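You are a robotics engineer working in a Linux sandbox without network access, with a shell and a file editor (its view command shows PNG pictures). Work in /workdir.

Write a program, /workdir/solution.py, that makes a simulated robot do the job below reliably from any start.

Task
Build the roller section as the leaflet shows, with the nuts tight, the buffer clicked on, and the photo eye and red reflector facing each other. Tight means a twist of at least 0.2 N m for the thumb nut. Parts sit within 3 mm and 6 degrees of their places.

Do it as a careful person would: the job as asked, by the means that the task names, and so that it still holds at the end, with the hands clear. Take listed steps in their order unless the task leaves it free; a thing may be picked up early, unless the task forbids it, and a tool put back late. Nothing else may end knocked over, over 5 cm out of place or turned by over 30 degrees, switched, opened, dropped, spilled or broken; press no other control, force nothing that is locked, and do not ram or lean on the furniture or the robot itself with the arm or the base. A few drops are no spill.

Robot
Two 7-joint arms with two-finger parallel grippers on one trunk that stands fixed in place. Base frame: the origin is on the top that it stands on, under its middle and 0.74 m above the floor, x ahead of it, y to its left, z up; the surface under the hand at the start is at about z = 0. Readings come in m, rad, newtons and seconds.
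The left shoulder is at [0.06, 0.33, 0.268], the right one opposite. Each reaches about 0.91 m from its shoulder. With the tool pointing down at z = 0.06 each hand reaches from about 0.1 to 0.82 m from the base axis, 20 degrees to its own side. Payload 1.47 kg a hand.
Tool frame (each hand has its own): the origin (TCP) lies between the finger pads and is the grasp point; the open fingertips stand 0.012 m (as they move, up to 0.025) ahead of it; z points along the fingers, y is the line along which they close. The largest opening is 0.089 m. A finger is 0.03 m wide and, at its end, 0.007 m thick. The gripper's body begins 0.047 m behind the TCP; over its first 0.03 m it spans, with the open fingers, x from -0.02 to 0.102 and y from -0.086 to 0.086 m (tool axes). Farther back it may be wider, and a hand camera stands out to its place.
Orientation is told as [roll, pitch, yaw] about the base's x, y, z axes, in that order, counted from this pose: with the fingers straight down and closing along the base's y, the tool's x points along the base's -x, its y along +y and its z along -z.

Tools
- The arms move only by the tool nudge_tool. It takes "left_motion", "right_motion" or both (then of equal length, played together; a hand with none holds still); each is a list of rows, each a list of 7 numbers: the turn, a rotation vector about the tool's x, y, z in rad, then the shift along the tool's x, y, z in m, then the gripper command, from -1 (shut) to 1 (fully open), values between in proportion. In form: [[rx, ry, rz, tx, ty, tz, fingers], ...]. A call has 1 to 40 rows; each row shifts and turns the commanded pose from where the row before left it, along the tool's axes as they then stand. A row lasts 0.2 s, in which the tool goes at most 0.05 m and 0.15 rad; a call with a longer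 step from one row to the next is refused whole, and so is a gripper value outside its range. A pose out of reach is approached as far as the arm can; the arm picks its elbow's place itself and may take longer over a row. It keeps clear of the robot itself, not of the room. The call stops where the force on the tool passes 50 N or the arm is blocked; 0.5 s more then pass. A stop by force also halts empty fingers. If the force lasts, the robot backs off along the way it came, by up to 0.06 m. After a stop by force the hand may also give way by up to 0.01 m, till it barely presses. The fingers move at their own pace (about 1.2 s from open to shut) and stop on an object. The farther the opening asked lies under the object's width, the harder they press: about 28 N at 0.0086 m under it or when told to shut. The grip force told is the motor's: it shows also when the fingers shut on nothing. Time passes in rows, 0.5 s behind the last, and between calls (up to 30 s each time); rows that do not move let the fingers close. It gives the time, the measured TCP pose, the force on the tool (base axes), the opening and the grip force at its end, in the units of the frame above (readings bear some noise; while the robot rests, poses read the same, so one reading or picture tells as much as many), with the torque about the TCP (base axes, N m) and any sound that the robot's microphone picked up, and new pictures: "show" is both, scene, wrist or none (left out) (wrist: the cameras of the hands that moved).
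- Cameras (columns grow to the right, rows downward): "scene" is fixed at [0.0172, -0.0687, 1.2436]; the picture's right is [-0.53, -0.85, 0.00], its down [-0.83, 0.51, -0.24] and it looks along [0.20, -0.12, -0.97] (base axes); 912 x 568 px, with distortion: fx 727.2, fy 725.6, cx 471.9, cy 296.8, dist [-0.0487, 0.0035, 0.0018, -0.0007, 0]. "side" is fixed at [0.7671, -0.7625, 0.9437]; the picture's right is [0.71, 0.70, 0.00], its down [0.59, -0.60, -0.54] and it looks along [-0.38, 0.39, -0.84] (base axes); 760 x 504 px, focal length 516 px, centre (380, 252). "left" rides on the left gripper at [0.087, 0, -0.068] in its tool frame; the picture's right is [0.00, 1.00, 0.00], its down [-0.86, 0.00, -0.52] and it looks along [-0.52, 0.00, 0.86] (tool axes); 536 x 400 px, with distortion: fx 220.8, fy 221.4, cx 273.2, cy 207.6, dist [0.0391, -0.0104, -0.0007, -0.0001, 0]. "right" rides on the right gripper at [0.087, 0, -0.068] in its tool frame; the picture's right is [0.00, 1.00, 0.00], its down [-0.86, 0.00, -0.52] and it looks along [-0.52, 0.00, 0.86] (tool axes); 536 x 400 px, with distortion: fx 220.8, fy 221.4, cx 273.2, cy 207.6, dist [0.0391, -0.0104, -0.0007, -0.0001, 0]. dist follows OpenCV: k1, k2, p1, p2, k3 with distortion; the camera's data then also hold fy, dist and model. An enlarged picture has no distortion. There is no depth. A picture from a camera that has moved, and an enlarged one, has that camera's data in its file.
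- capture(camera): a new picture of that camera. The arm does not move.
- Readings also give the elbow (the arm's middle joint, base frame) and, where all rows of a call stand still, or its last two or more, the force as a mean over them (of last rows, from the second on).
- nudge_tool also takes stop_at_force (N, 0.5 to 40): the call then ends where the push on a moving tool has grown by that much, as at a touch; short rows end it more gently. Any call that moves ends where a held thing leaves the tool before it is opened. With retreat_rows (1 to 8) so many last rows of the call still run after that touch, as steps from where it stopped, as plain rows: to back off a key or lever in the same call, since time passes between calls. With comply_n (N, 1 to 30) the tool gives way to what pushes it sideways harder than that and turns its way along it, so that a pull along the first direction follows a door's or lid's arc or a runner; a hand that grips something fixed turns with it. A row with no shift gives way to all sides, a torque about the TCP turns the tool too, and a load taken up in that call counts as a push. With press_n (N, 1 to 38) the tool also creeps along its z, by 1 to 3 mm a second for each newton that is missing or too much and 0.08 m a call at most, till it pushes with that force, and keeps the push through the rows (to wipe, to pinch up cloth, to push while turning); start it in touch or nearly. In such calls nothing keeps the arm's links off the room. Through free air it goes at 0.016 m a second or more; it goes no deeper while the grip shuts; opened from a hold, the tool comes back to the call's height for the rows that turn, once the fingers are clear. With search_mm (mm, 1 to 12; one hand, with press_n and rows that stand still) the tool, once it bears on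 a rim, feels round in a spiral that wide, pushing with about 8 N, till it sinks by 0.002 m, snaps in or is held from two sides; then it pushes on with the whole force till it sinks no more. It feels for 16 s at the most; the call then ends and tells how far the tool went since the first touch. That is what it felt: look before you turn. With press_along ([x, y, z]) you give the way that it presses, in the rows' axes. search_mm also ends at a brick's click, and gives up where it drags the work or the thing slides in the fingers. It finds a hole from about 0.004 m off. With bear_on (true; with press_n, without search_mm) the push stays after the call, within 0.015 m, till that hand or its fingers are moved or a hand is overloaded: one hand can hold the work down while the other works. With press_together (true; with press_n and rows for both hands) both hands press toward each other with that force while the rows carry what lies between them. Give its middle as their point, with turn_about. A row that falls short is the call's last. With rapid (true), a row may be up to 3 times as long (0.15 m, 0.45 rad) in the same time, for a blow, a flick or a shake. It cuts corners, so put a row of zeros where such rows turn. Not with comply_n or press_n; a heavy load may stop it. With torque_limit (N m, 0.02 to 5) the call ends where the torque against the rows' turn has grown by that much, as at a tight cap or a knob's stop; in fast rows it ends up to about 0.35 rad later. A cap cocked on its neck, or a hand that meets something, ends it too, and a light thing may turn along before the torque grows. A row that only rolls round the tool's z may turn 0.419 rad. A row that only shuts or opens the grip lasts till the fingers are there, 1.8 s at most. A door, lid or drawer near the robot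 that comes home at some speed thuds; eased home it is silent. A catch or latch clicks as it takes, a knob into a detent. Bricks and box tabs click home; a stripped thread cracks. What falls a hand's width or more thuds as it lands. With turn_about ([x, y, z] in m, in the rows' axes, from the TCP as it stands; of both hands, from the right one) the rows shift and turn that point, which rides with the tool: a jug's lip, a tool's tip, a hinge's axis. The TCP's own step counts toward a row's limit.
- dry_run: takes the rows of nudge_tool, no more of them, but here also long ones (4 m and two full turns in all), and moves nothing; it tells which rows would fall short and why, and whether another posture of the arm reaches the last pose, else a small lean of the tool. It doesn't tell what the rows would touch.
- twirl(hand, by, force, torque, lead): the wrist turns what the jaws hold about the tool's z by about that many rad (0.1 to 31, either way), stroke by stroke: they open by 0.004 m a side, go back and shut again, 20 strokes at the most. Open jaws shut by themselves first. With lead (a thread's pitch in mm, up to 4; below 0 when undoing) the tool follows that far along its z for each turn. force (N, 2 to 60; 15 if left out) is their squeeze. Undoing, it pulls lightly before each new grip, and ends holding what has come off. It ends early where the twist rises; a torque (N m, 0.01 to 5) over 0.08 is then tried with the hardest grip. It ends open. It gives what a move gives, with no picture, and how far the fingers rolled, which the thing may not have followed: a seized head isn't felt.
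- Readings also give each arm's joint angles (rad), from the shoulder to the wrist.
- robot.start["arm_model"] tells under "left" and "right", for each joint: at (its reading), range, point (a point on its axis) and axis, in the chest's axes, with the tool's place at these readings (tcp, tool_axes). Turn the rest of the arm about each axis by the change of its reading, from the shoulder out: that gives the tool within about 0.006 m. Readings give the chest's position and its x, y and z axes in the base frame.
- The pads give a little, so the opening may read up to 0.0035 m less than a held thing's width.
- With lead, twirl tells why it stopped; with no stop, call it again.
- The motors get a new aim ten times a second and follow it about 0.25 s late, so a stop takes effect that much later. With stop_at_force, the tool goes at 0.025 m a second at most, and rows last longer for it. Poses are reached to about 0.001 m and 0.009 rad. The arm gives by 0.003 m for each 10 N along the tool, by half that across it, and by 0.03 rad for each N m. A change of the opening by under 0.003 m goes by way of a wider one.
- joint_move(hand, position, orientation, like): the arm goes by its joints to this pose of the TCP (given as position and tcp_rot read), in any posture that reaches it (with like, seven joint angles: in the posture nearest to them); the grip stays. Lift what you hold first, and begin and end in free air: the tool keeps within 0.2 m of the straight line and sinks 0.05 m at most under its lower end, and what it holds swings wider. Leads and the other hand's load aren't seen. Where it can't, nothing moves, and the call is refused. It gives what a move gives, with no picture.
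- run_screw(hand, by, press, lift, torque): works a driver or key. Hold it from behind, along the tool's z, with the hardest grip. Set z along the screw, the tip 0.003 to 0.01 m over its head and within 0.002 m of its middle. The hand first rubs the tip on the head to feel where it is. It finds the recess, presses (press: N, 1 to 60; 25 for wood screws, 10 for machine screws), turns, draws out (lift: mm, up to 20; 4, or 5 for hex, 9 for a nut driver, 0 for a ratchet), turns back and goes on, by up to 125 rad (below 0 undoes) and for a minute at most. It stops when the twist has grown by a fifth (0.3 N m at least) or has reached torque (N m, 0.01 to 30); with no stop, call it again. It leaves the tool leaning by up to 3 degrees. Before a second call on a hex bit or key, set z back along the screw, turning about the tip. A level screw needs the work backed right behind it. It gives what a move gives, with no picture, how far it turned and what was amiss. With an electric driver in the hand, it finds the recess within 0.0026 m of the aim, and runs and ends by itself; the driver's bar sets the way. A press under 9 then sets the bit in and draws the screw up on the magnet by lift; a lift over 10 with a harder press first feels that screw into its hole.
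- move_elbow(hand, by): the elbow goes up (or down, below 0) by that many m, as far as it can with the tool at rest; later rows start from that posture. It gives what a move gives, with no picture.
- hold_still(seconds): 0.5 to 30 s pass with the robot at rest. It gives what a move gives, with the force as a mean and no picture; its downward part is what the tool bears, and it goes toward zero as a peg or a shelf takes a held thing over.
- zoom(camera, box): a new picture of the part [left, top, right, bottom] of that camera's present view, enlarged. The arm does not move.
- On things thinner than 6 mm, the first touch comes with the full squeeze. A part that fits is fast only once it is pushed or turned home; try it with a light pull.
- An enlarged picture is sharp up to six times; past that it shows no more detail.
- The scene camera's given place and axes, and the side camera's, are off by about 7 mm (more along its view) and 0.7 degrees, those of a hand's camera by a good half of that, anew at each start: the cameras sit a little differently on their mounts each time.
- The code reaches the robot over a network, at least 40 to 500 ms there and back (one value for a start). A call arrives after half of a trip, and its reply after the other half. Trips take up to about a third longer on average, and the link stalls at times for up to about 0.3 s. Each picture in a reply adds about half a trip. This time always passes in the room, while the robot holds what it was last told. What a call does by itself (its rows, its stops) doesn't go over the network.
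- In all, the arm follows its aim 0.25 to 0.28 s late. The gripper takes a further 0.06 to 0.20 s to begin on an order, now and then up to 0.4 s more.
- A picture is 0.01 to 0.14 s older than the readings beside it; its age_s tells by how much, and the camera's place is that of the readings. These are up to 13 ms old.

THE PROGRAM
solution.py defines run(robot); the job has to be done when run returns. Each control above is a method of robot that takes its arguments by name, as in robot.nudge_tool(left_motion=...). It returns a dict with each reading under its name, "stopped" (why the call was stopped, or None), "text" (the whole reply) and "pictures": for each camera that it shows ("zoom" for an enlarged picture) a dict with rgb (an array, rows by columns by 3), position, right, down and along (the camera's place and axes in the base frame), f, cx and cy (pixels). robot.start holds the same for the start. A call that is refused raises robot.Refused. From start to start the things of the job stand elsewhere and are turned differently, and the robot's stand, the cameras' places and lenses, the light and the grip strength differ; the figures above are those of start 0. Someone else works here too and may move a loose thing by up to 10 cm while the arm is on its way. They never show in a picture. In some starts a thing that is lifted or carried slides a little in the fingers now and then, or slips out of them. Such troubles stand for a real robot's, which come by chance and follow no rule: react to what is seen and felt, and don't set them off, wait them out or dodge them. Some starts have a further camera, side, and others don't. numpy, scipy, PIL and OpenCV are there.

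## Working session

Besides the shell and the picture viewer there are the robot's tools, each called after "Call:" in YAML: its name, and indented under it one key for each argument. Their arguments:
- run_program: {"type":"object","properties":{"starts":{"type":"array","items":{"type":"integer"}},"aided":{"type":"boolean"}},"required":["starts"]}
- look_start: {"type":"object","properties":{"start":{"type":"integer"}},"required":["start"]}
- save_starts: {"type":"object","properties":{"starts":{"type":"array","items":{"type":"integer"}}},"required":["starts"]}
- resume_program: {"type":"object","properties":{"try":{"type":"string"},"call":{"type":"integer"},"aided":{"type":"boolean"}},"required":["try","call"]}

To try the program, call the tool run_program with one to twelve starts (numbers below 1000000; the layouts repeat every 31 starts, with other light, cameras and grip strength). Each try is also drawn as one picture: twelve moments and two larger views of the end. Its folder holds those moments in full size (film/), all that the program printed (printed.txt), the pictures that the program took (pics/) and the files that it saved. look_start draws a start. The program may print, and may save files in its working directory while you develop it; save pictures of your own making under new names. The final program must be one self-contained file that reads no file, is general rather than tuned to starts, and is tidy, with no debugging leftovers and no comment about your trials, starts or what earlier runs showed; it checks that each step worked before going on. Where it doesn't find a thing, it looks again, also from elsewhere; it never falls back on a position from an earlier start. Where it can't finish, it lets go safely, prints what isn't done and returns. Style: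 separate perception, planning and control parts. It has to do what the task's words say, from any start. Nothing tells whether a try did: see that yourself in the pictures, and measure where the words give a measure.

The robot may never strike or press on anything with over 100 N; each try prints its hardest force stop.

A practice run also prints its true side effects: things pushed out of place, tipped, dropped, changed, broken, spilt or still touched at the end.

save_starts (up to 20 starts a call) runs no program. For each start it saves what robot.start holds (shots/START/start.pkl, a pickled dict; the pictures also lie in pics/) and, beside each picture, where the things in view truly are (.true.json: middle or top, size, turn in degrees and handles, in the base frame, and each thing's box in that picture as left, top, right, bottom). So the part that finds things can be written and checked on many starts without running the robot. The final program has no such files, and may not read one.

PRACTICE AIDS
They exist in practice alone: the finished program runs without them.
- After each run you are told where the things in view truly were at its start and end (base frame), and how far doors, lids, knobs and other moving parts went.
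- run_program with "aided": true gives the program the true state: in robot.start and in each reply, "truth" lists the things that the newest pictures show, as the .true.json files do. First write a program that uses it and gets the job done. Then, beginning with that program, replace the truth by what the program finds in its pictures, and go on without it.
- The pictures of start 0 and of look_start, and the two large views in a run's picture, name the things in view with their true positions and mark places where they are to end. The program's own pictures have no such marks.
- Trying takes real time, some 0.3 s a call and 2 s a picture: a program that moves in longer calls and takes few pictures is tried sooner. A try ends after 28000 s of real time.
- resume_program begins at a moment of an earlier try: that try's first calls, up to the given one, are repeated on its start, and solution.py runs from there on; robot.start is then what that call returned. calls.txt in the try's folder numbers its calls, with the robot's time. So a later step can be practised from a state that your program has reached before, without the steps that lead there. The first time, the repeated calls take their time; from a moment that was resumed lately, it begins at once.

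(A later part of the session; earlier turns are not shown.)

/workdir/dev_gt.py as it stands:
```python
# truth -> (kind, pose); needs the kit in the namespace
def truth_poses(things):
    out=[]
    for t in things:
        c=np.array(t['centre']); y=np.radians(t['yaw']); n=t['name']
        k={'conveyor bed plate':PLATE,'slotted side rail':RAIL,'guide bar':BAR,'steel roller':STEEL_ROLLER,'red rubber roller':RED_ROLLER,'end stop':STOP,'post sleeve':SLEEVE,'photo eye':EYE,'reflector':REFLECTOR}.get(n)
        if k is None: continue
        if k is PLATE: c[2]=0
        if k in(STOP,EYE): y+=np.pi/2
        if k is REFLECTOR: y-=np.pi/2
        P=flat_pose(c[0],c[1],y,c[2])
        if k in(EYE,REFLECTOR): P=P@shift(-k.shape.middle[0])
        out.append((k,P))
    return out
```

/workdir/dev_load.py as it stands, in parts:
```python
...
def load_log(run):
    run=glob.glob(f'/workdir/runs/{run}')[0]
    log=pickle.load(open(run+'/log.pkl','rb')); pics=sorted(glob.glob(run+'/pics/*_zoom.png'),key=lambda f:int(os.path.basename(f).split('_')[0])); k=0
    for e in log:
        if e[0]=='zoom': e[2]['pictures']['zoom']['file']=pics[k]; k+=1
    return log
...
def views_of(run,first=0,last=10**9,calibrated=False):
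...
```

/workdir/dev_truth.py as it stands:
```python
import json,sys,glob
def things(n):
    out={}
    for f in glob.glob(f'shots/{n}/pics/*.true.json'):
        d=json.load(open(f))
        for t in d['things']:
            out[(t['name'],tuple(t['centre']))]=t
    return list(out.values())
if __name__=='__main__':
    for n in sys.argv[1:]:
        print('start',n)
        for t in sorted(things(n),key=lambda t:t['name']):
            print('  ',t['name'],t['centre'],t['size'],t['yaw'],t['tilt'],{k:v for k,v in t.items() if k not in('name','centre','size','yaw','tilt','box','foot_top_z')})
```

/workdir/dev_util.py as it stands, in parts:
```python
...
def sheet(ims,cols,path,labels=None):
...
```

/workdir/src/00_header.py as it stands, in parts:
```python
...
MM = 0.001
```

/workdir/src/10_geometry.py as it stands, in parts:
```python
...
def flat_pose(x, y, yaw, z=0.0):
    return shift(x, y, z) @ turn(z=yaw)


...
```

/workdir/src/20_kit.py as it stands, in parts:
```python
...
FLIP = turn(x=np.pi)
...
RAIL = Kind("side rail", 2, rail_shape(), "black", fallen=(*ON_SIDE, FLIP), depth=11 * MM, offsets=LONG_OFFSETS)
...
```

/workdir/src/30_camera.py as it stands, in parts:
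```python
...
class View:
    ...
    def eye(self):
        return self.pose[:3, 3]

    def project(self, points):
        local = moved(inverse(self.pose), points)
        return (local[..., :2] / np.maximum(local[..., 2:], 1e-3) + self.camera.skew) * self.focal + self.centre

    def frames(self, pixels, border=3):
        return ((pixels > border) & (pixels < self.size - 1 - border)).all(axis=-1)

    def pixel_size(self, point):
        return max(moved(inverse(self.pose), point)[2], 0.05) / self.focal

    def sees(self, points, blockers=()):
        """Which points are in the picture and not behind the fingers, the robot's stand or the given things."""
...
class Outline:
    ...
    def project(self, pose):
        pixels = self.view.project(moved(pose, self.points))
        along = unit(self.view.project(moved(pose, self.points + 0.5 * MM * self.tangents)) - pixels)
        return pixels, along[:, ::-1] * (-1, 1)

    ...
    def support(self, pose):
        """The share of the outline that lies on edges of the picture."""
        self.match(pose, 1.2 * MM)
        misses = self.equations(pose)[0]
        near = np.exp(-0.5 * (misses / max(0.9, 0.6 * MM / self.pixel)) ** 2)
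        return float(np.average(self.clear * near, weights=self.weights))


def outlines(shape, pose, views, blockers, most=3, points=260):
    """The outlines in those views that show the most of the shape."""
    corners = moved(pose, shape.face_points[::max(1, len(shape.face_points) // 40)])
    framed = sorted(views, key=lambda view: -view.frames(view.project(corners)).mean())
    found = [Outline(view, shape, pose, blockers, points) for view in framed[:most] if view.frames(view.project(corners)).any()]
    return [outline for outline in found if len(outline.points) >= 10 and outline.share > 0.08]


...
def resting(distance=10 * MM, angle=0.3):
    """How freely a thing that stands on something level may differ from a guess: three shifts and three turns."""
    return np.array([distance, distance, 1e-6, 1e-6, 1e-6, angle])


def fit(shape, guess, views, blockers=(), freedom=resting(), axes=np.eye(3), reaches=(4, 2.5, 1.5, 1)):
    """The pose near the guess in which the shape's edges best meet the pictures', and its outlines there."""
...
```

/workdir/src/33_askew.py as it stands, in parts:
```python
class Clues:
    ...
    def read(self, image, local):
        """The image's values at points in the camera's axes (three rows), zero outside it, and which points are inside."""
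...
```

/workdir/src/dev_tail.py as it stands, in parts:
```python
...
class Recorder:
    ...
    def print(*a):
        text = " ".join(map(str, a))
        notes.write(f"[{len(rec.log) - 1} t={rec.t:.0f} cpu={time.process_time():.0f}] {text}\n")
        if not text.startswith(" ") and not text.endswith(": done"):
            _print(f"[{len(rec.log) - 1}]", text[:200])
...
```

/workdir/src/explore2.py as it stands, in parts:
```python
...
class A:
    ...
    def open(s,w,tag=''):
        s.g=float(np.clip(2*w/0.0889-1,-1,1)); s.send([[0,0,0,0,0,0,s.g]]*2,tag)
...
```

View /tmp/s.png

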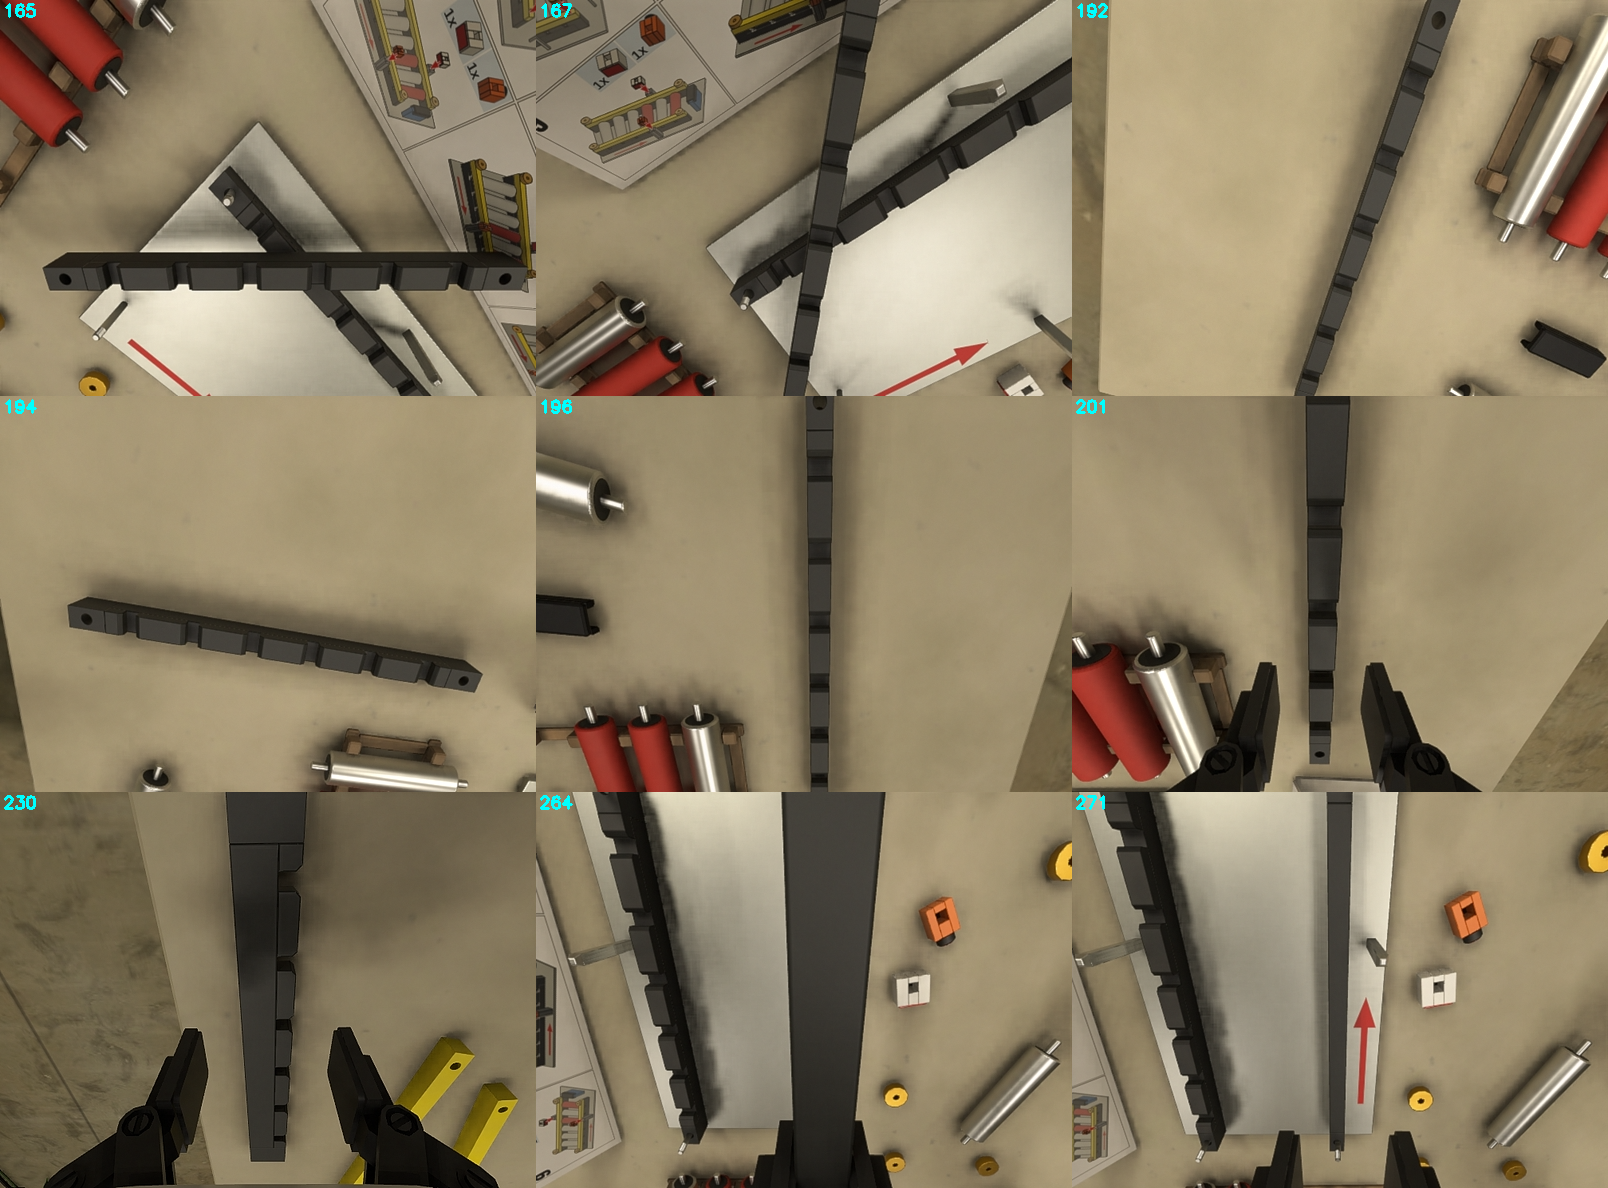

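```bash
cd /workdir; cat > /tmp/v.py <<'EOF'
exec(open('dev_load.py').read())
def surplus(shape,pose,views,blockers=(),chance=0.3):
    L=outlines(shape,pose,views,blockers,points=10**4)
    return sum((line.support(pose)-chance)*line.weights.sum() for line in L)
for run in sys.argv[1:]:
    cams,V=views_of(run,44,10**4,True); out={0:[],180:[]}
    for v in V:
        for t in v.truth:
            if 'rail' in t['name'] and t['tilt'] in(0,180) and t['centre'][2]<0.03:
                g=flat_pose(*t['centre'][:2],np.radians(t['yaw']),t['centre'][2])@(FLIP if t['tilt'] else np.eye(4))
                L=outlines(RAIL.shape,g,[v],[])
                if not L or L[0].share<0.5: continue
                r=[]
                for p in (g,g@FLIP):
                    p,_=fit(RAIL.shape,p,[v],(),resting(2*MM,0.02)); r.append(surplus(RAIL.shape,p,[v]))
                out[t['tilt']].append((v.n,round(r[0]),round(r[1])))
    for k,o in out.items():
        if o: print(run,k,len(o),'wrong',[x for x in o if x[1]<=x[2]],'ratio pct',np.percentile([x[1]/max(x[2],1) for x in o],[5,25,50]))
EOF
./py /tmp/v.py 018_start18 018_start8 018_start3 018_start16 018_start13 018_start15 018_start4 018_start14
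```

```text
018_start18 0 51 wrong [] ratio pct [1.08 1.19 1.3 ]
018_start18 180 15 wrong [(271, 137, 141)] ratio pct [1.01 2.56 3.16]
018_start8 0 22 wrong [] ratio pct [1.1  1.28 1.47]
018_start3 0 29 wrong [(96, -85, -52), (97, -104, -59), (105, -85, -52), (106, -102, -61), (111, -88, -58), (112, -107, -70), (119, 100, 111), (123, 19, 78), (125, 9, 30), (178, 3, 16), (186, 10, 15)] ratio pct [-103.2     0.24    1.29]
018_start16 0 10 wrong [(134, -30, -23), (134, -15, 5)] ratio pct [-17.85   1.24   1.43]
018_start13 0 22 wrong [(102, -81, -50), (103, -103, -62), (112, 121, 123), (125, 18, 28), (135, 20, 20)] ratio pct [-76.92   1.28   1.74]
018_start15 0 4 wrong [(81, -47, -41)] ratio pct [-39.76 -10.78   1.36]
018_start4 0 22 wrong [(131, -85, -51), (132, -101, -60), (139, 96, 108), (151, 17, 25), (161, 15, 15)] ratio pct [-80.72   1.18   1.56]
018_start14 0 14 wrong [(79, -98, -86)] ratio pct [-33.5    1.57   1.73]
```

```bash
cd /workdir; for s in 15 14; do grep -v "  plate\|  near" runs/018_start$s/notes.txt | cut -c1-230; done
```

```text
[0 t=0 cpu=2]  env {'OPENBLAS_NUM_THREADS': '1', 'OMP_NUM_THREADS': '1'}
[0 t=0 cpu=2] steps [17, 18, 0]
[41 t=93 cpu=33] stock lacking: [] weak: []
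[50 t=136 cpu=34]  picked post sleeve left final cost 1.2 lean 0 at [ 0.278 -0.255  0.028] width 20.2
[53 t=142 cpu=35] TEST DROP post sleeve [0.52  0.34  0.162] [-0.   -0.93  0.38]
[56 t=146 cpu=35] post sleeve 2: test drop
[70 t=184 cpu=51]   found post sleeve [(0.65, False, [610.0, 390.0, 10.0], [-0.0, 1.0, -0.0]), (0.68, False, [609.0, 389.0, 10.0], [-0.0, 1.0, -0.0])]
[79 t=210 cpu=55]  picked post sleeve left detour cost 4.1 lean 55 at [0.609 0.389 0.01 ] width 19.8
[81 t=214 cpu=55]   in hand post sleeve 0.03 9.1 -5.3 25.2
[97 t=256 cpu=81]   found post sleeve [(0.68, False, [560.0, 381.0, 28.0], [0.0, -0.0, 1.0]), (0.84, True, [560.0, 380.0, 30.0], [0.0, -0.0, 1.0])]
[107 t=289 cpu=84]  picked post sleeve left detour cost 0.1 lean 0 at [0.56 0.38 0.03] width 20.1
[109 t=291 cpu=84]   in hand post sleeve 0.75 -1.2 1.3 0.7
[125 t=333 cpu=110]   found post sleeve [(0.67, False, [521.0, 340.0, 28.0], [-0.0, 0.0, 1.0]), (0.83, True, [521.0, 340.0, 30.0], [-0.0, -0.0, 1.0])]
[134 t=364 cpu=113]  picked post sleeve left detour cost 0.0 lean 0 at [0.521 0.34  0.03 ] width 19.7
[136 t=366 cpu=114]   in hand post sleeve 0.74 -1.2 1.1 0.6
[152 t=408 cpu=139]   found post sleeve [(0.62, False, [520.0, 340.0, 28.0], [0.0, -0.0, 1.0]), (0.82, True, [520.0, 340.0, 30.0], [0.0, 0.0, 1.0])]
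[161 t=440 cpu=142]  picked post sleeve left detour cost 0.0 lean 0 at [0.521 0.34  0.03 ] width 20.2
[163 t=441 cpu=143]   in hand post sleeve 0.78 -0.9 1.0 0.3
[179 t=483 cpu=168]   found post sleeve [(0.68, False, [519.0, 340.0, 28.0], [-0.0, -0.0, 1.0]), (0.84, True, [519.0, 340.0, 29.0], [0.0, -0.0, 1.0])]
[188 t=515 cpu=171]  picked post sleeve left detour cost 0.0 lean 0 at [0.519 0.34  0.029] width 19.9
[190 t=516 cpu=172]   in hand post sleeve 0.71 -0.8 0.9 0.7
[206 t=558 cpu=197]   found post sleeve [(0.63, False, [521.0, 340.0, 28.0], [0.0, 0.0, 1.0]), (0.83, True, [521.0, 340.0, 29.0], [0.0, 0.0, 1.0])]
[215 t=590 cpu=201]  picked post sleeve left detour cost 0.0 lean 0 at [0.521 0.34  0.029] width 20.1
[217 t=591 cpu=201]   in hand post sleeve 0.8 -0.2 0.2 -0.6
[233 t=634 cpu=227]   found post sleeve [(0.66, False, [520.0, 340.0, 28.0], [0.0, 0.0, 1.0]), (0.82, True, [520.0, 340.0, 30.0], [0.0, -0.0, 1.0])]
[242 t=665 cpu=230]  picked post sleeve left detour cost 0.0 lean 0 at [0.52 0.34 0.03] width 19.9
[244 t=666 cpu=231]   in hand post sleeve 0.75 -0.9 0.9 0.1
[260 t=709 cpu=256]   found post sleeve [(0.62, False, [520.0, 340.0, 28.0], [0.0, -0.0, 1.0]), (0.81, True, [520.0, 340.0, 30.0], [0.0, 0.0, 1.0])]
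[269 t=740 cpu=260]  picked post sleeve left detour cost 0.0 lean 0 at [0.52 0.34 0.03] width 19.9
[271 t=742 cpu=260]   in hand post sleeve 0.72 -1.2 1.1 0.5
[287 t=785 cpu=286]   found post sleeve [(0.61, False, [520.0, 340.0, 28.0], [0.0, 0.0, 1.0]), (0.83, True, [520.0, 340.0, 29.0], [0.0, 0.0, 1.0])]
[296 t=815 cpu=288]  picked post sleeve left detour cost 0.0 lean 0 at [0.52  0.34  0.029] width 20.0
[298 t=816 cpu=289]   in hand post sleeve 0.7 -0.8 0.7 0.0
[314 t=858 cpu=313]   found post sleeve [(0.63, False, [521.0, 340.0, 28.0], [0.0, 0.0, 1.0]), (0.77, False, [521.0, 340.0, 28.0], [-0.0, 0.0, 1.0])]
[323 t=886 cpu=314]  picked post sleeve left final cost 1.1 lean 0 at [0.521 0.34  0.028] width 20.1
[325 t=890 cpu=314]   in hand post sleeve 0.66 -0.1 -1.2 -0.2
[328 t=898 cpu=315]   seat post sleeve 0.0 0.0 aside 0.7 [ 0.2 -0.6] 
[331 t=901 cpu=315]   verify 1.01 [1.  0.4 2.9] -0.2
[331 t=901 cpu=315] post sleeve 2: done
[341 t=916 cpu=316]  picked photo eye left final cost 0.6 lean 0 at [ 0.21  -0.209  0.011] width 22.2
[344 t=922 cpu=316] TEST DROP photo eye [0.521 0.34  0.155] [-0.   -0.98 -0.19]
[347 t=927 cpu=316] photo eye: test drop
[350 t=932 cpu=317]   in hand photo eye 0.94 -1.4 0.2 -0.5
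[363 t=956 cpu=318]  picked photo eye left final cost 1.6 lean 0 at [0.441 0.359 0.011] width 33.8
[365 t=962 cpu=318]   in hand photo eye 0.95 -0.7 0.1 -1.2
[369 t=968 cpu=319]   seat photo eye -0.1 -0.1 aside 0.8 [-0.8  0.1] 
[372 t=972 cpu=319]   verify 0.89 [-0.2  0.1  0.3] -0.1
[372 t=972 cpu=319] photo eye: done
[382 t=998 cpu=322]  picked side rail right final cost 0.9 lean 0 at [ 0.335 -0.447  0.018] width 16.0
[384 t=1002 cpu=322]   in hand side rail 0.63 -0.1 -0.4 -0.1
[388 t=1016 cpu=322]   seat side rail 51.6 -0.5 aside 1.4 [-0.1 -0.1] 
[391 t=1020 cpu=322]   verify 0.94 [-0.  -0.1  1.1] -0.0
[391 t=1020 cpu=322] side rail 1: done
[392 t=1026 cpu=323] end; done 3 t 1026 cpu 323 MB 313
[0 t=0 cpu=2]  env {'OPENBLAS_NUM_THREADS': '1', 'OMP_NUM_THREADS': '1'}
[0 t=0 cpu=2] steps [14, 15, 16, 19]
[41 t=103 cpu=34] stock lacking: [] weak: []
[50 t=149 cpu=36]  picked end stop left final cost 0.1 lean 0 at [0.267 0.573 0.031] width 13.8
[53 t=154 cpu=36] TEST DROP end stop [0.421 0.561 0.167] [0.   0.92 0.38]
[56 t=159 cpu=36] end stop: test drop
[68 t=191 cpu=51]   found end stop [(0.76, False, [302.0, 549.0, 7.0], [-0.0, 1.0, -0.0]), (0.78, False, [302.0, 549.0, 7.0], [0.0, 1.0, 0.0])]
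[77 t=222 cpu=57]  picked end stop left detour cost 7.9 lean 55 at [0.301 0.549 0.007] width 84.1
[79 t=226 cpu=57]   in hand end stop 0.93 0.0 -0.7 0.1
[97 t=269 cpu=69]   found end stop [(0.86, False, [239.0, 561.0, 31.0], [-0.0, -0.0, 1.0]), (0.82, False, [238.0, 561.0, 31.0], [-0.0, -0.0, 1.0])]
[106 t=291 cpu=70]  picked end stop left final cost 0.2 lean 0 at [0.238 0.562 0.031] width 14.0
[108 t=297 cpu=70]   in hand end stop 0.98 0.1 -1.1 -0.3
[112 t=304 cpu=71]   seat end stop -0.3 -0.3 aside 0.9 [-0.1  0.8] 
[115 t=308 cpu=71]   verify 1.07 [0.4 0.1 0.6] 0.2
[115 t=308 cpu=71] end stop: done
[124 t=328 cpu=72]  picked buffer left final cost 0.1 lean 0 at [0.376 0.631 0.01 ] width 24.8
[126 t=333 cpu=72]   in hand buffer 0.7 -0.3 -1.4 1.8
[130 t=340 cpu=73]   seat buffer -0.1 -0.1 aside 1.3 [1.  0.7] snap
[133 t=343 cpu=73]   verify 0.95 [0.2 1.2 1.9] 0.1
[133 t=343 cpu=73] buffer: done
[142 t=360 cpu=75]  picked post sleeve left final cost 0.9 lean 0 at [0.29  0.046 0.028] width 19.9
[145 t=366 cpu=76] TEST DROP post sleeve [0.28  0.541 0.14 ] [0.   0.97 0.23]
[148 t=371 cpu=76] post sleeve 1: test drop
[160 t=404 cpu=92]   found post sleeve [(0.81, False, [214.0, 474.0, 10.0], [-0.0, 1.0, 0.0]), (0.71, False, [214.0, 474.0, 10.0], [-0.0, 1.0, 0.0])]
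[169 t=429 cpu=94]  picked post sleeve left detour cost 4.3 lean 28 at [0.213 0.474 0.01 ] width 20.2
[171 t=433 cpu=95]   in hand post sleeve 0.88 1.7 -0.6 -1.8
[189 t=484 cpu=119]   found post sleeve [(0.8, False, [401.0, 601.0, 28.0], [0.0, -0.0, 1.0]), (0.81, False, [400.0, 601.0, 28.0], [0.0, -0.0, 1.0])]
[198 t=516 cpu=121]  picked post sleeve left final cost 1.0 lean 0 at [0.4   0.602 0.028] width 20.1
[200 t=521 cpu=121]   in hand post sleeve 0.88 1.0 -1.8 -0.7
[203 t=528 cpu=122]   seat post sleeve 0.0 0.0 aside 0.9 [-0.7 -0.5] 
[206 t=532 cpu=122]   verify 0.98 [0.3 1.1 1.6] 0.2
[206 t=532 cpu=122] post sleeve 1: done
[215 t=555 cpu=124] a reflector is no longer where it was
[229 t=612 cpu=176]   found reflector [(0.8, False, [290.0, 0.0, 11.0], [-0.0, -0.0, 1.0]), (0.84, False, [289.0, -0.0, 11.0], [-0.0, -0.0, 1.0])]
[239 t=667 cpu=178]  picked reflector left final cost 1.8 lean 0 at [0.29  0.    0.011] width 27.8
[240 t=670 cpu=178] TEST DROP reflector [ 0.372 -0.003  0.169] [-0. -0.  1.]
[243 t=676 cpu=178] reflector: test drop
[255 t=721 cpu=204]   found reflector [(0.72, False, [446.0, -19.0, 21.0], [-0.0, -0.0, 1.0]), (0.75, False, [446.0, -19.0, 21.0], [0.0, -0.0, 1.0])]
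[264 t=742 cpu=205]  picked reflector left final cost 4.5 lean 0 at [ 0.446 -0.019  0.021] width 28.2
[266 t=744 cpu=206]   in hand reflector 0.92 -2.0 0.8 -2.0
[271 t=752 cpu=206]   seat reflector 0.0 0.0 aside 0.2 [ 0.2 -0.1] 
[274 t=756 cpu=206]   verify 0.96 [0.3 0.6 0.8] 0.1
[274 t=756 cpu=206] reflector: done
[275 t=763 cpu=206] end; done 4 t 763 cpu 206 MB 354
```

```bash
cd /workdir; for s in 3 4 13 16 8; do echo == $s; grep -v "  plate\|  near\|env\|steps\|stock\|test drop\|: done" runs/018_start$s/notes.txt | cut -c1-200; done; cat > /tmp/v.py <<'EOF'
exec(open('dev_load.py').read())
for run in ('018_start15','018_start16','018_start14'):
    log=load_log(run); last=None
    for i,e in enumerate(log):
        for t in e[2].get('truth') or []:
            if 'eye' in t['name'] and run[-1]!='4' or 'refl' in t['name'] and run[-1]=='4':
                s=(t['centre'],t['yaw'],t['tilt'])
                if s!=last: print(run,i,s); last=s
EOF
./py /tmp/v.py
```

```text
== 3
[51 t=134 cpu=38]  picked side rail left final cost 1.3 lean 0 at [ 0.443 -0.158  0.018] width 16.2
[53 t=137 cpu=38]   in hand side rail 0.63 0.4 2.7 0.8
[57 t=150 cpu=39]   seat side rail 53.7 1.4 aside 2.6 [-1.3  0.2] 
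[60 t=153 cpu=39]   verify 0.88 [ 0.6 -0.9  1.4] -0.1
[71 t=177 cpu=42]  picked guide bar right final cost 0.2 lean 0 at [ 0.415 -0.319  0.009] width 16.0
[74 t=183 cpu=43] TEST DROP guide bar [ 0.397 -0.335  0.145] [-0.    0.99 -0.15]
[80 t=192 cpu=45]   in hand guide bar 0.85 -0.0 1.1 -0.8
[94 t=217 cpu=48]  picked guide bar right final cost 0.2 lean 0 at [ 0.433 -0.25   0.009] width 16.1
[96 t=221 cpu=48]   in hand guide bar 0.96 -0.0 0.1 0.7
[105 t=232 cpu=49]   in hand guide bar 0.97 -0.0 0.1 0.6
[111 t=238 cpu=49]   in hand guide bar 0.94 -0.0 -0.0 0.3
[116 t=262 cpu=50]   seat guide bar 7.6 -1.1 aside 3.7 [-3.9 -0.3] 
[119 t=266 cpu=50]   verify 0.97 [ 0.1 -0.7 -4.1] -0.3
[125 t=286 cpu=50]   verify 1.01 [1.1 0.8 1.1] -0.0
[140 t=317 cpu=58]  picked thumb nut right detour cost 1.0 lean 15 at [0.122 0.175 0.008] width 24.7
[143 t=323 cpu=60] TEST DROP thumb nut [ 0.293 -0.088  0.124] [-0.22  0.96  0.17]
[149 t=332 cpu=61]   in hand thumb nut 0.96 3.0 -4.0 -0.5
[165 t=366 cpu=80]   found thumb nut [(0.99, False, [280.0, -117.0, 8.0], [0.0, -0.0, 1.0]), (0.86, False, [279.0, -117.0, 8.0], [0.0, -0.0, 1.0])]
[175 t=401 cpu=82]  picked thumb nut left final cost 0.1 lean 0 at [ 0.28  -0.117  0.008] width 26.8
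[177 t=405 cpu=82]   in hand thumb nut 0.89 1.6 -2.0 0.2
[180 t=408 cpu=82]   seat thumb nut 0.0 0.0 aside 0.2 [0.1 0.2] 
[183 t=411 cpu=82]   verify 1.1 [1.1 0.7 8.7] 1.4
[191 t=484 cpu=83]   twirl 18.675  -2.8
[192 t=545 cpu=83]   twirl 15.708  -6.9
[193 t=589 cpu=83]   twirl 3.84 the twist at the wrist rose to the torque asked for -8.5
[195 t=596 cpu=83] end; done 3 t 596 cpu 83 MB 318
== 4
[51 t=148 cpu=38]  picked side rail right final cost 0.8 lean 0 at [ 0.394 -0.222  0.018] width 16.0
[53 t=152 cpu=38]   in hand side rail 0.65 -0.4 0.1 0.1
[59 t=163 cpu=38]   seat side rail 0.2 0.2 aside 0.3 [-0.3  0.1] 
[62 t=167 cpu=38]   verify 0.89 [-0.3  0.3  1.2] -0.0
[71 t=186 cpu=41]  picked guide bar right final cost 0.1 lean 0 at [ 0.367 -0.44   0.009] width 16.2
[74 t=191 cpu=42] TEST DROP guide bar [ 0.362 -0.482  0.159] [0.   0.96 0.27]
[91 t=231 cpu=52]   found guide bar [(0.82, False, [384.0, -429.0, 8.0], [-0.0, 1.0, -0.0]), (0.87, False, [383.0, -429.0, 8.0], [-0.0, 1.0, 0.0])]
[100 t=250 cpu=53]  picked guide bar right handover cost 3.4 lean 0 at [ 0.383 -0.429  0.008] width 17.9
[102 t=254 cpu=53]   in hand guide bar 0.95 -0.9 0.8 -0.3
[115 t=287 cpu=55]   in hand guide bar 0.96 -0.0 1.1 -0.3
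[129 t=320 cpu=59]  picked guide bar left final cost 0.2 lean 0 at [ 0.341 -0.221  0.009] width 16.3
[131 t=324 cpu=59]   in hand guide bar 0.96 -2.5 0.2 -0.1
[136 t=349 cpu=60]   seat guide bar 7.5 -1.9 aside 5.9 [-2.5  1.3] 
[139 t=353 cpu=60]   verify 1.03 [-4.  -1.6 -3.1] 0.6
[148 t=369 cpu=62]  picked thumb nut left final cost 0.1 lean 0 at [ 0.245 -0.036  0.008] width 24.8
[150 t=372 cpu=62]   in hand thumb nut 1.08 2.2 -3.2 0.7
[155 t=384 cpu=63]   seat thumb nut 2.6 -0.3 aside 1.2 [-0.9  0.7] 
[158 t=388 cpu=63]   verify 1.08 [ 0.8 -0.7  9.1] 2.5
[167 t=462 cpu=63]   twirl 18.326  -2.7
[168 t=524 cpu=63]   twirl 15.708  -5.1
[169 t=559 cpu=63]   twirl 4.311 the twist at the wrist rose to the torque asked for -6.2
[171 t=567 cpu=63] end; done 3 t 567 cpu 63 MB 282
== 13
[53 t=165 cpu=41]  picked side rail right final cost 0.8 lean 0 at [ 0.349 -0.273  0.018] width 16.1
[55 t=169 cpu=41]   in hand side rail 0.72 -0.3 0.5 -0.1
[59 t=178 cpu=42]   seat side rail 0.2 0.2 aside 0.6 [-0.3  0.4] 
[62 t=183 cpu=42]   verify 0.93 [ 0.  -0.1  0.8] -0.1
[71 t=203 cpu=44]  picked guide bar right final cost 0.1 lean 0 at [ 0.43  -0.346  0.009] width 16.2
[74 t=208 cpu=46] TEST DROP guide bar [ 0.361 -0.316  0.143] [-0.   -0.85  0.52]
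[91 t=253 cpu=61]   found guide bar [(0.84, True, [361.0, -387.0, 8.0], [0.0, 0.07, 1.0]), (0.83, False, [361.0, -386.0, 9.0], [-0.0, 0.0, 1.0])]
[100 t=279 cpu=63]  picked guide bar right final cost 0.1 lean 0 at [ 0.362 -0.386  0.009] width 15.6
[102 t=283 cpu=63]   in hand guide bar 0.96 -0.0 0.9 0.9
[108 t=310 cpu=64]   seat guide bar 7.6 -1.6 aside 5.6 [-1.8 -2. ] 
[112 t=317 cpu=64]   verify 0.95 [-0.9 -2.5 -1.9] -0.3
[122 t=349 cpu=70]  picked thumb nut left final cost 0.1 lean 0 at [ 0.19  -0.016  0.008] width 26.3
[124 t=353 cpu=70]   in hand thumb nut 0.95 1.8 -1.9 0.1
[129 t=361 cpu=70]   seat thumb nut -0.5 -0.5 aside 1.2 [0.9 0.8] 
[132 t=365 cpu=71]   verify 1.09 [1.6 0.7 8.4] 0.3
[140 t=439 cpu=72]   twirl 18.326  -4.2
[141 t=500 cpu=72]   twirl 16.406  -7.3
[142 t=534 cpu=72]   twirl 3.194 the twist at the wrist rose to the torque asked for -7.7
[144 t=542 cpu=72] end; done 3 t 542 cpu 72 MB 329
== 16
[54 t=143 cpu=36]  picked post sleeve left final cost 0.9 lean 0 at [ 0.276 -0.015  0.028] width 20.0
[56 t=147 cpu=36]   in hand post sleeve 0.82 1.0 -1.9 -0.5
[63 t=158 cpu=36]   seat post sleeve 0.3 0.3 aside 0.5 [-0.5 -0.2] 
[66 t=161 cpu=36]   verify 1.01 [1.2 0.6 2.7] -0.0
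[75 t=174 cpu=38]  picked photo eye left final cost 0.5 lean 0 at [0.22  0.135 0.011] width 22.1
[78 t=180 cpu=39] TEST DROP photo eye [0.562 0.421 0.152] [0.95 0.   0.3 ]
[95 t=229 cpu=86]   found photo eye [(0.64, False, [450.0, 467.0, 11.0], [-0.0, 1.0, -0.0]), (0.63, False, [450.0, 467.0, 11.0], [0.0, 1.0, 0.0])]
[105 t=273 cpu=90]  picked photo eye left detour cost 11.6 lean 28 at [0.45  0.466 0.011] width 22.0
[107 t=275 cpu=90]   in hand photo eye 0.64 0.2 -1.7 0.3
[123 t=325 cpu=141]   found photo eye [(0.68, True, [603.0, 405.0, 23.0], [-0.99, -0.04, 0.12]), (0.62, False, [602.0, 402.0, 11.0], [0.0, 1.0, 0.0])]
[132 t=369 cpu=145]  picked photo eye left detour cost 5.2 lean 55 at [0.601 0.402 0.011] width 33.8
[134 t=374 cpu=145]   in hand photo eye 0.85 -0.2 -0.2 1.9
[150 t=427 cpu=189]   found photo eye [(0.71, False, [221.0, 582.0, 11.0], [-0.0, -0.0, 1.0]), (0.76, False, [220.0, 582.0, 11.0], [-0.0, -0.0, 1.0])]
[160 t=461 cpu=190]  picked photo eye left final cost 0.4 lean 0 at [0.221 0.582 0.011] width 22.2
[162 t=466 cpu=190]   in hand photo eye 0.91 -1.5 0.2 -1.5
[166 t=472 cpu=191]   seat photo eye 0.0 0.0 aside 1.2 [-1.1  0.6] 
[169 t=475 cpu=191]   verify 0.9 [ 0.3 -0.7  1.4] 0.3
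[179 t=502 cpu=196]  picked side rail right final cost 0.8 lean 0 at [ 0.345 -0.256  0.018] width 16.1
[182 t=508 cpu=196] TEST DROP side rail [ 0.42  -0.576  0.147] [ 0.   -1.   -0.05]
[188 t=517 cpu=198]   in hand side rail 0.52 -0.4 -0.4 -0.0
[201 t=542 cpu=201]  picked side rail right final cost 0.9 lean 0 at [ 0.33  -0.313  0.018] width 16.0
[203 t=546 cpu=202]   in hand side rail 0.61 0.0 -0.2 -0.1
[209 t=562 cpu=202]   seat side rail 52.0 -0.3 aside 0.4 [0.5 0. ] 
[212 t=566 cpu=202]   verify 0.88 [-0.5  0.3  1.3] -0.1
[213 t=572 cpu=202] end; done 3 t 572 cpu 202 MB 351
== 8
[51 t=160 cpu=48]  picked side rail right final cost 1.1 lean 0 at [ 0.344 -0.257  0.018] width 15.8
[54 t=165 cpu=49] TEST DROP side rail [ 0.46  -0.519  0.162] [-0.    0.96  0.26]
[60 t=175 cpu=51]   in hand side rail 0.64 -0.6 3.9 -0.1
[73 t=202 cpu=53]  picked side rail right final cost 1.3 lean 0 at [ 0.38  -0.518  0.018] width 16.0
[75 t=206 cpu=53]   in hand side rail 0.63 -0.5 -0.4 0.1
[78 t=214 cpu=54]   seat side rail -0.2 -0.2 aside 1.1 [0.2 0.6] 
[81 t=219 cpu=54]   verify 0.9 [-0.7  1.3  1. ] -0.1
[90 t=237 cpu=56]  picked side rail right final cost 2.5 lean 0 at [ 0.378 -0.306  0.018] width 16.0
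[93 t=243 cpu=57] TEST DROP side rail [ 0.461 -0.517  0.164] [ 0.   1.  -0.1]
[99 t=254 cpu=59]   in hand side rail 0.61 -0.5 3.0 -0.4
[115 t=287 cpu=60]  picked side rail right final cost 1.2 lean 0 at [ 0.381 -0.517  0.018] width 15.9
[117 t=291 cpu=60]   in hand side rail 0.64 -0.6 -0.0 0.2
[122 t=306 cpu=61]   seat side rail 52.0 0.2 aside 1.4 [ 0.5 -0.6] 
[125 t=310 cpu=61]   verify 0.9 [-0.1 -0.2  0.8] 0.2
[135 t=341 cpu=69]  picked steel roller left final cost 0.1 lean 0 at [0.319 0.544 0.016] width 31.6
[138 t=348 cpu=72] TEST DROP steel roller [0.499 0.522 0.148] [-0.    0.99 -0.11]
[144 t=360 cpu=75]   in hand steel roller 1.11 2.7 -3.6 -0.5
[159 t=400 cpu=83]  picked steel roller left final cost 0.2 lean 0 at [0.516 0.29  0.022] width 31.5
[161 t=403 cpu=83]   in hand steel roller 1.1 2.0 -1.2 -0.4
[166 t=412 cpu=84]   seat steel roller -0.1 -0.1 aside 0.6 [0.6 0. ] 
[169 t=416 cpu=84]   verify 0.87 [-0.4  0.4  0.2] 0.0
[170 t=423 cpu=84] end; done 3 t 423 cpu 84 MB 244
018_start15 0 ([0.207, -0.203, 0.011], 29.0, 0)
018_start15 341 ([0.206, -0.202, 0.152], 29.0, 0)
018_start15 344 ([0.514, 0.357, 0.158], -92.0, 101)
018_start15 345 ([0.514, 0.357, 0.145], -91.0, 102)
018_start15 347 ([0.514, 0.356, 0.158], -91.0, 102)
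018_start15 349 ([0.434, 0.361, 0.152], 90.0, 1)
018_start15 351 ([0.434, 0.361, 0.071], 90.0, 1)
018_start15 352 ([0.433, 0.36, 0.011], 90.0, 0)
018_start15 363 ([0.433, 0.362, 0.153], 90.0, 0)
018_start15 364 ([0.337, -0.256, 0.154], -93.0, 0)
018_start15 365 ([0.337, -0.255, 0.154], -93.0, 0)
018_start15 367 ([0.337, -0.257, 0.108], -94.0, 0)
018_start15 368 ([0.337, -0.255, 0.108], -94.0, 0)
018_start15 369 ([0.337, -0.255, 0.077], -94.0, 0)
018_start16 0 ([0.221, 0.128, 0.011], -171.0, 0)
018_start16 75 ([0.222, 0.128, 0.154], -171.0, 0)
018_start16 78 ([0.579, 0.428, 0.153], -68.0, 73)
018_start16 79 ([0.455, 0.472, 0.011], -110.0, 90)
018_start16 104 ([0.456, 0.472, 0.011], -85.0, 90)
018_start16 105 ([0.489, 0.503, 0.147], -121.0, 90)
018_start16 106 ([0.618, 0.451, 0.149], -104.0, 90)
018_start16 107 ([0.618, 0.451, 0.149], -105.0, 90)
018_start16 108 ([0.602, 0.41, 0.072], -89.0, 90)
018_start16 109 ([0.604, 0.408, 0.011], -99.0, 90)
018_start16 110 ([0.605, 0.408, 0.011], -117.0, 90)
018_start16 131 ([0.605, 0.409, 0.011], -58.0, 90)
018_start16 132 ([0.529, 0.44, 0.152], 4.0, 90)
018_start16 133 ([0.213, 0.639, 0.15], -90.0, 180)
018_start16 135 ([0.212, 0.581, 0.07], -90.0, 180)
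018_start16 136 ([0.213, 0.582, 0.011], -90.0, 180)
018_start16 159 ([0.213, 0.582, 0.011], -91.0, 180)
018_start16 160 ([0.213, 0.582, 0.15], -91.0, 180)
018_start16 161 ([0.353, -0.059, 0.153], 89.0, 180)
018_start16 164 ([0.35, -0.059, 0.109], 89.0, 180)
018_start16 165 ([0.351, -0.06, 0.108], 89.0, 180)
018_start16 166 ([0.35, -0.06, 0.077], 89.0, 180)
018_start14 0 ([0.246, -0.06, 0.011], 43.0, 0)
018_start14 211 ([0.292, -0.003, 0.011], 46.0, 0)
018_start14 238 ([0.293, -0.003, 0.011], 46.0, 0)
018_start14 239 ([0.292, -0.003, 0.152], 46.0, 0)
018_start14 240 ([0.372, -0.003, 0.151], 121.0, 1)
018_start14 241 ([0.442, -0.02, 0.021], 107.0, 180)
018_start14 263 ([0.442, -0.021, 0.021], 108.0, 180)
018_start14 264 ([0.443, -0.021, 0.153], 107.0, 179)
018_start14 265 ([0.54, 0.047, 0.152], 90.0, 180)
018_start14 266 ([0.539, 0.047, 0.152], 90.0, 180)
018_start14 268 ([0.538, 0.047, 0.109], 90.0, 180)
018_start14 269 ([0.539, 0.046, 0.109], 90.0, 180)
018_start14 270 ([0.539, 0.047, 0.107], 90.0, 180)
018_start14 271 ([0.539, 0.046, 0.077], 90.0, 180)
018_start14 272 ([0.54, 0.046, 0.077], 90.0, 180)
```

```bash
cd /workdir; cat > /tmp/v.py <<'EOF'
exec(open('dev_load.py').read())
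ims=[];lab=[]
for run,name in (('018_start16','eye'),('018_start14','refl')):
    cams,V=views_of(run,44,10**4,True); C=[]
    for v in V:
        for t in v.truth:
            if name in t['name']:
                c=np.array(t['centre']); p=v.project(c); s=0.028/v.pixel_size(c)
                if v.frames(p,s*0.8) and v.sees(c[None]+[0,0,0.012]).all(): C.append((t['tilt']//45,-s,v.n,cv2.resize(cv2.getRectSubPix(v.rgb,(int(2*s),int(2*s)),tuple(map(float,p))),(260,260),interpolation=cv2.INTER_CUBIC),t['tilt']))
    C.sort(key=lambda c:c[:3])
    for k in (0,2,4):
        for c in [c for c in C if c[0]==k][:6]: ims.append(c[3]); lab.append(f'{c[2]} tilt {c[4]}')
sheet(ims,6,'/tmp/s.png',lab)
EOF
./py /tmp/v.py
```

```text
(no output)
```

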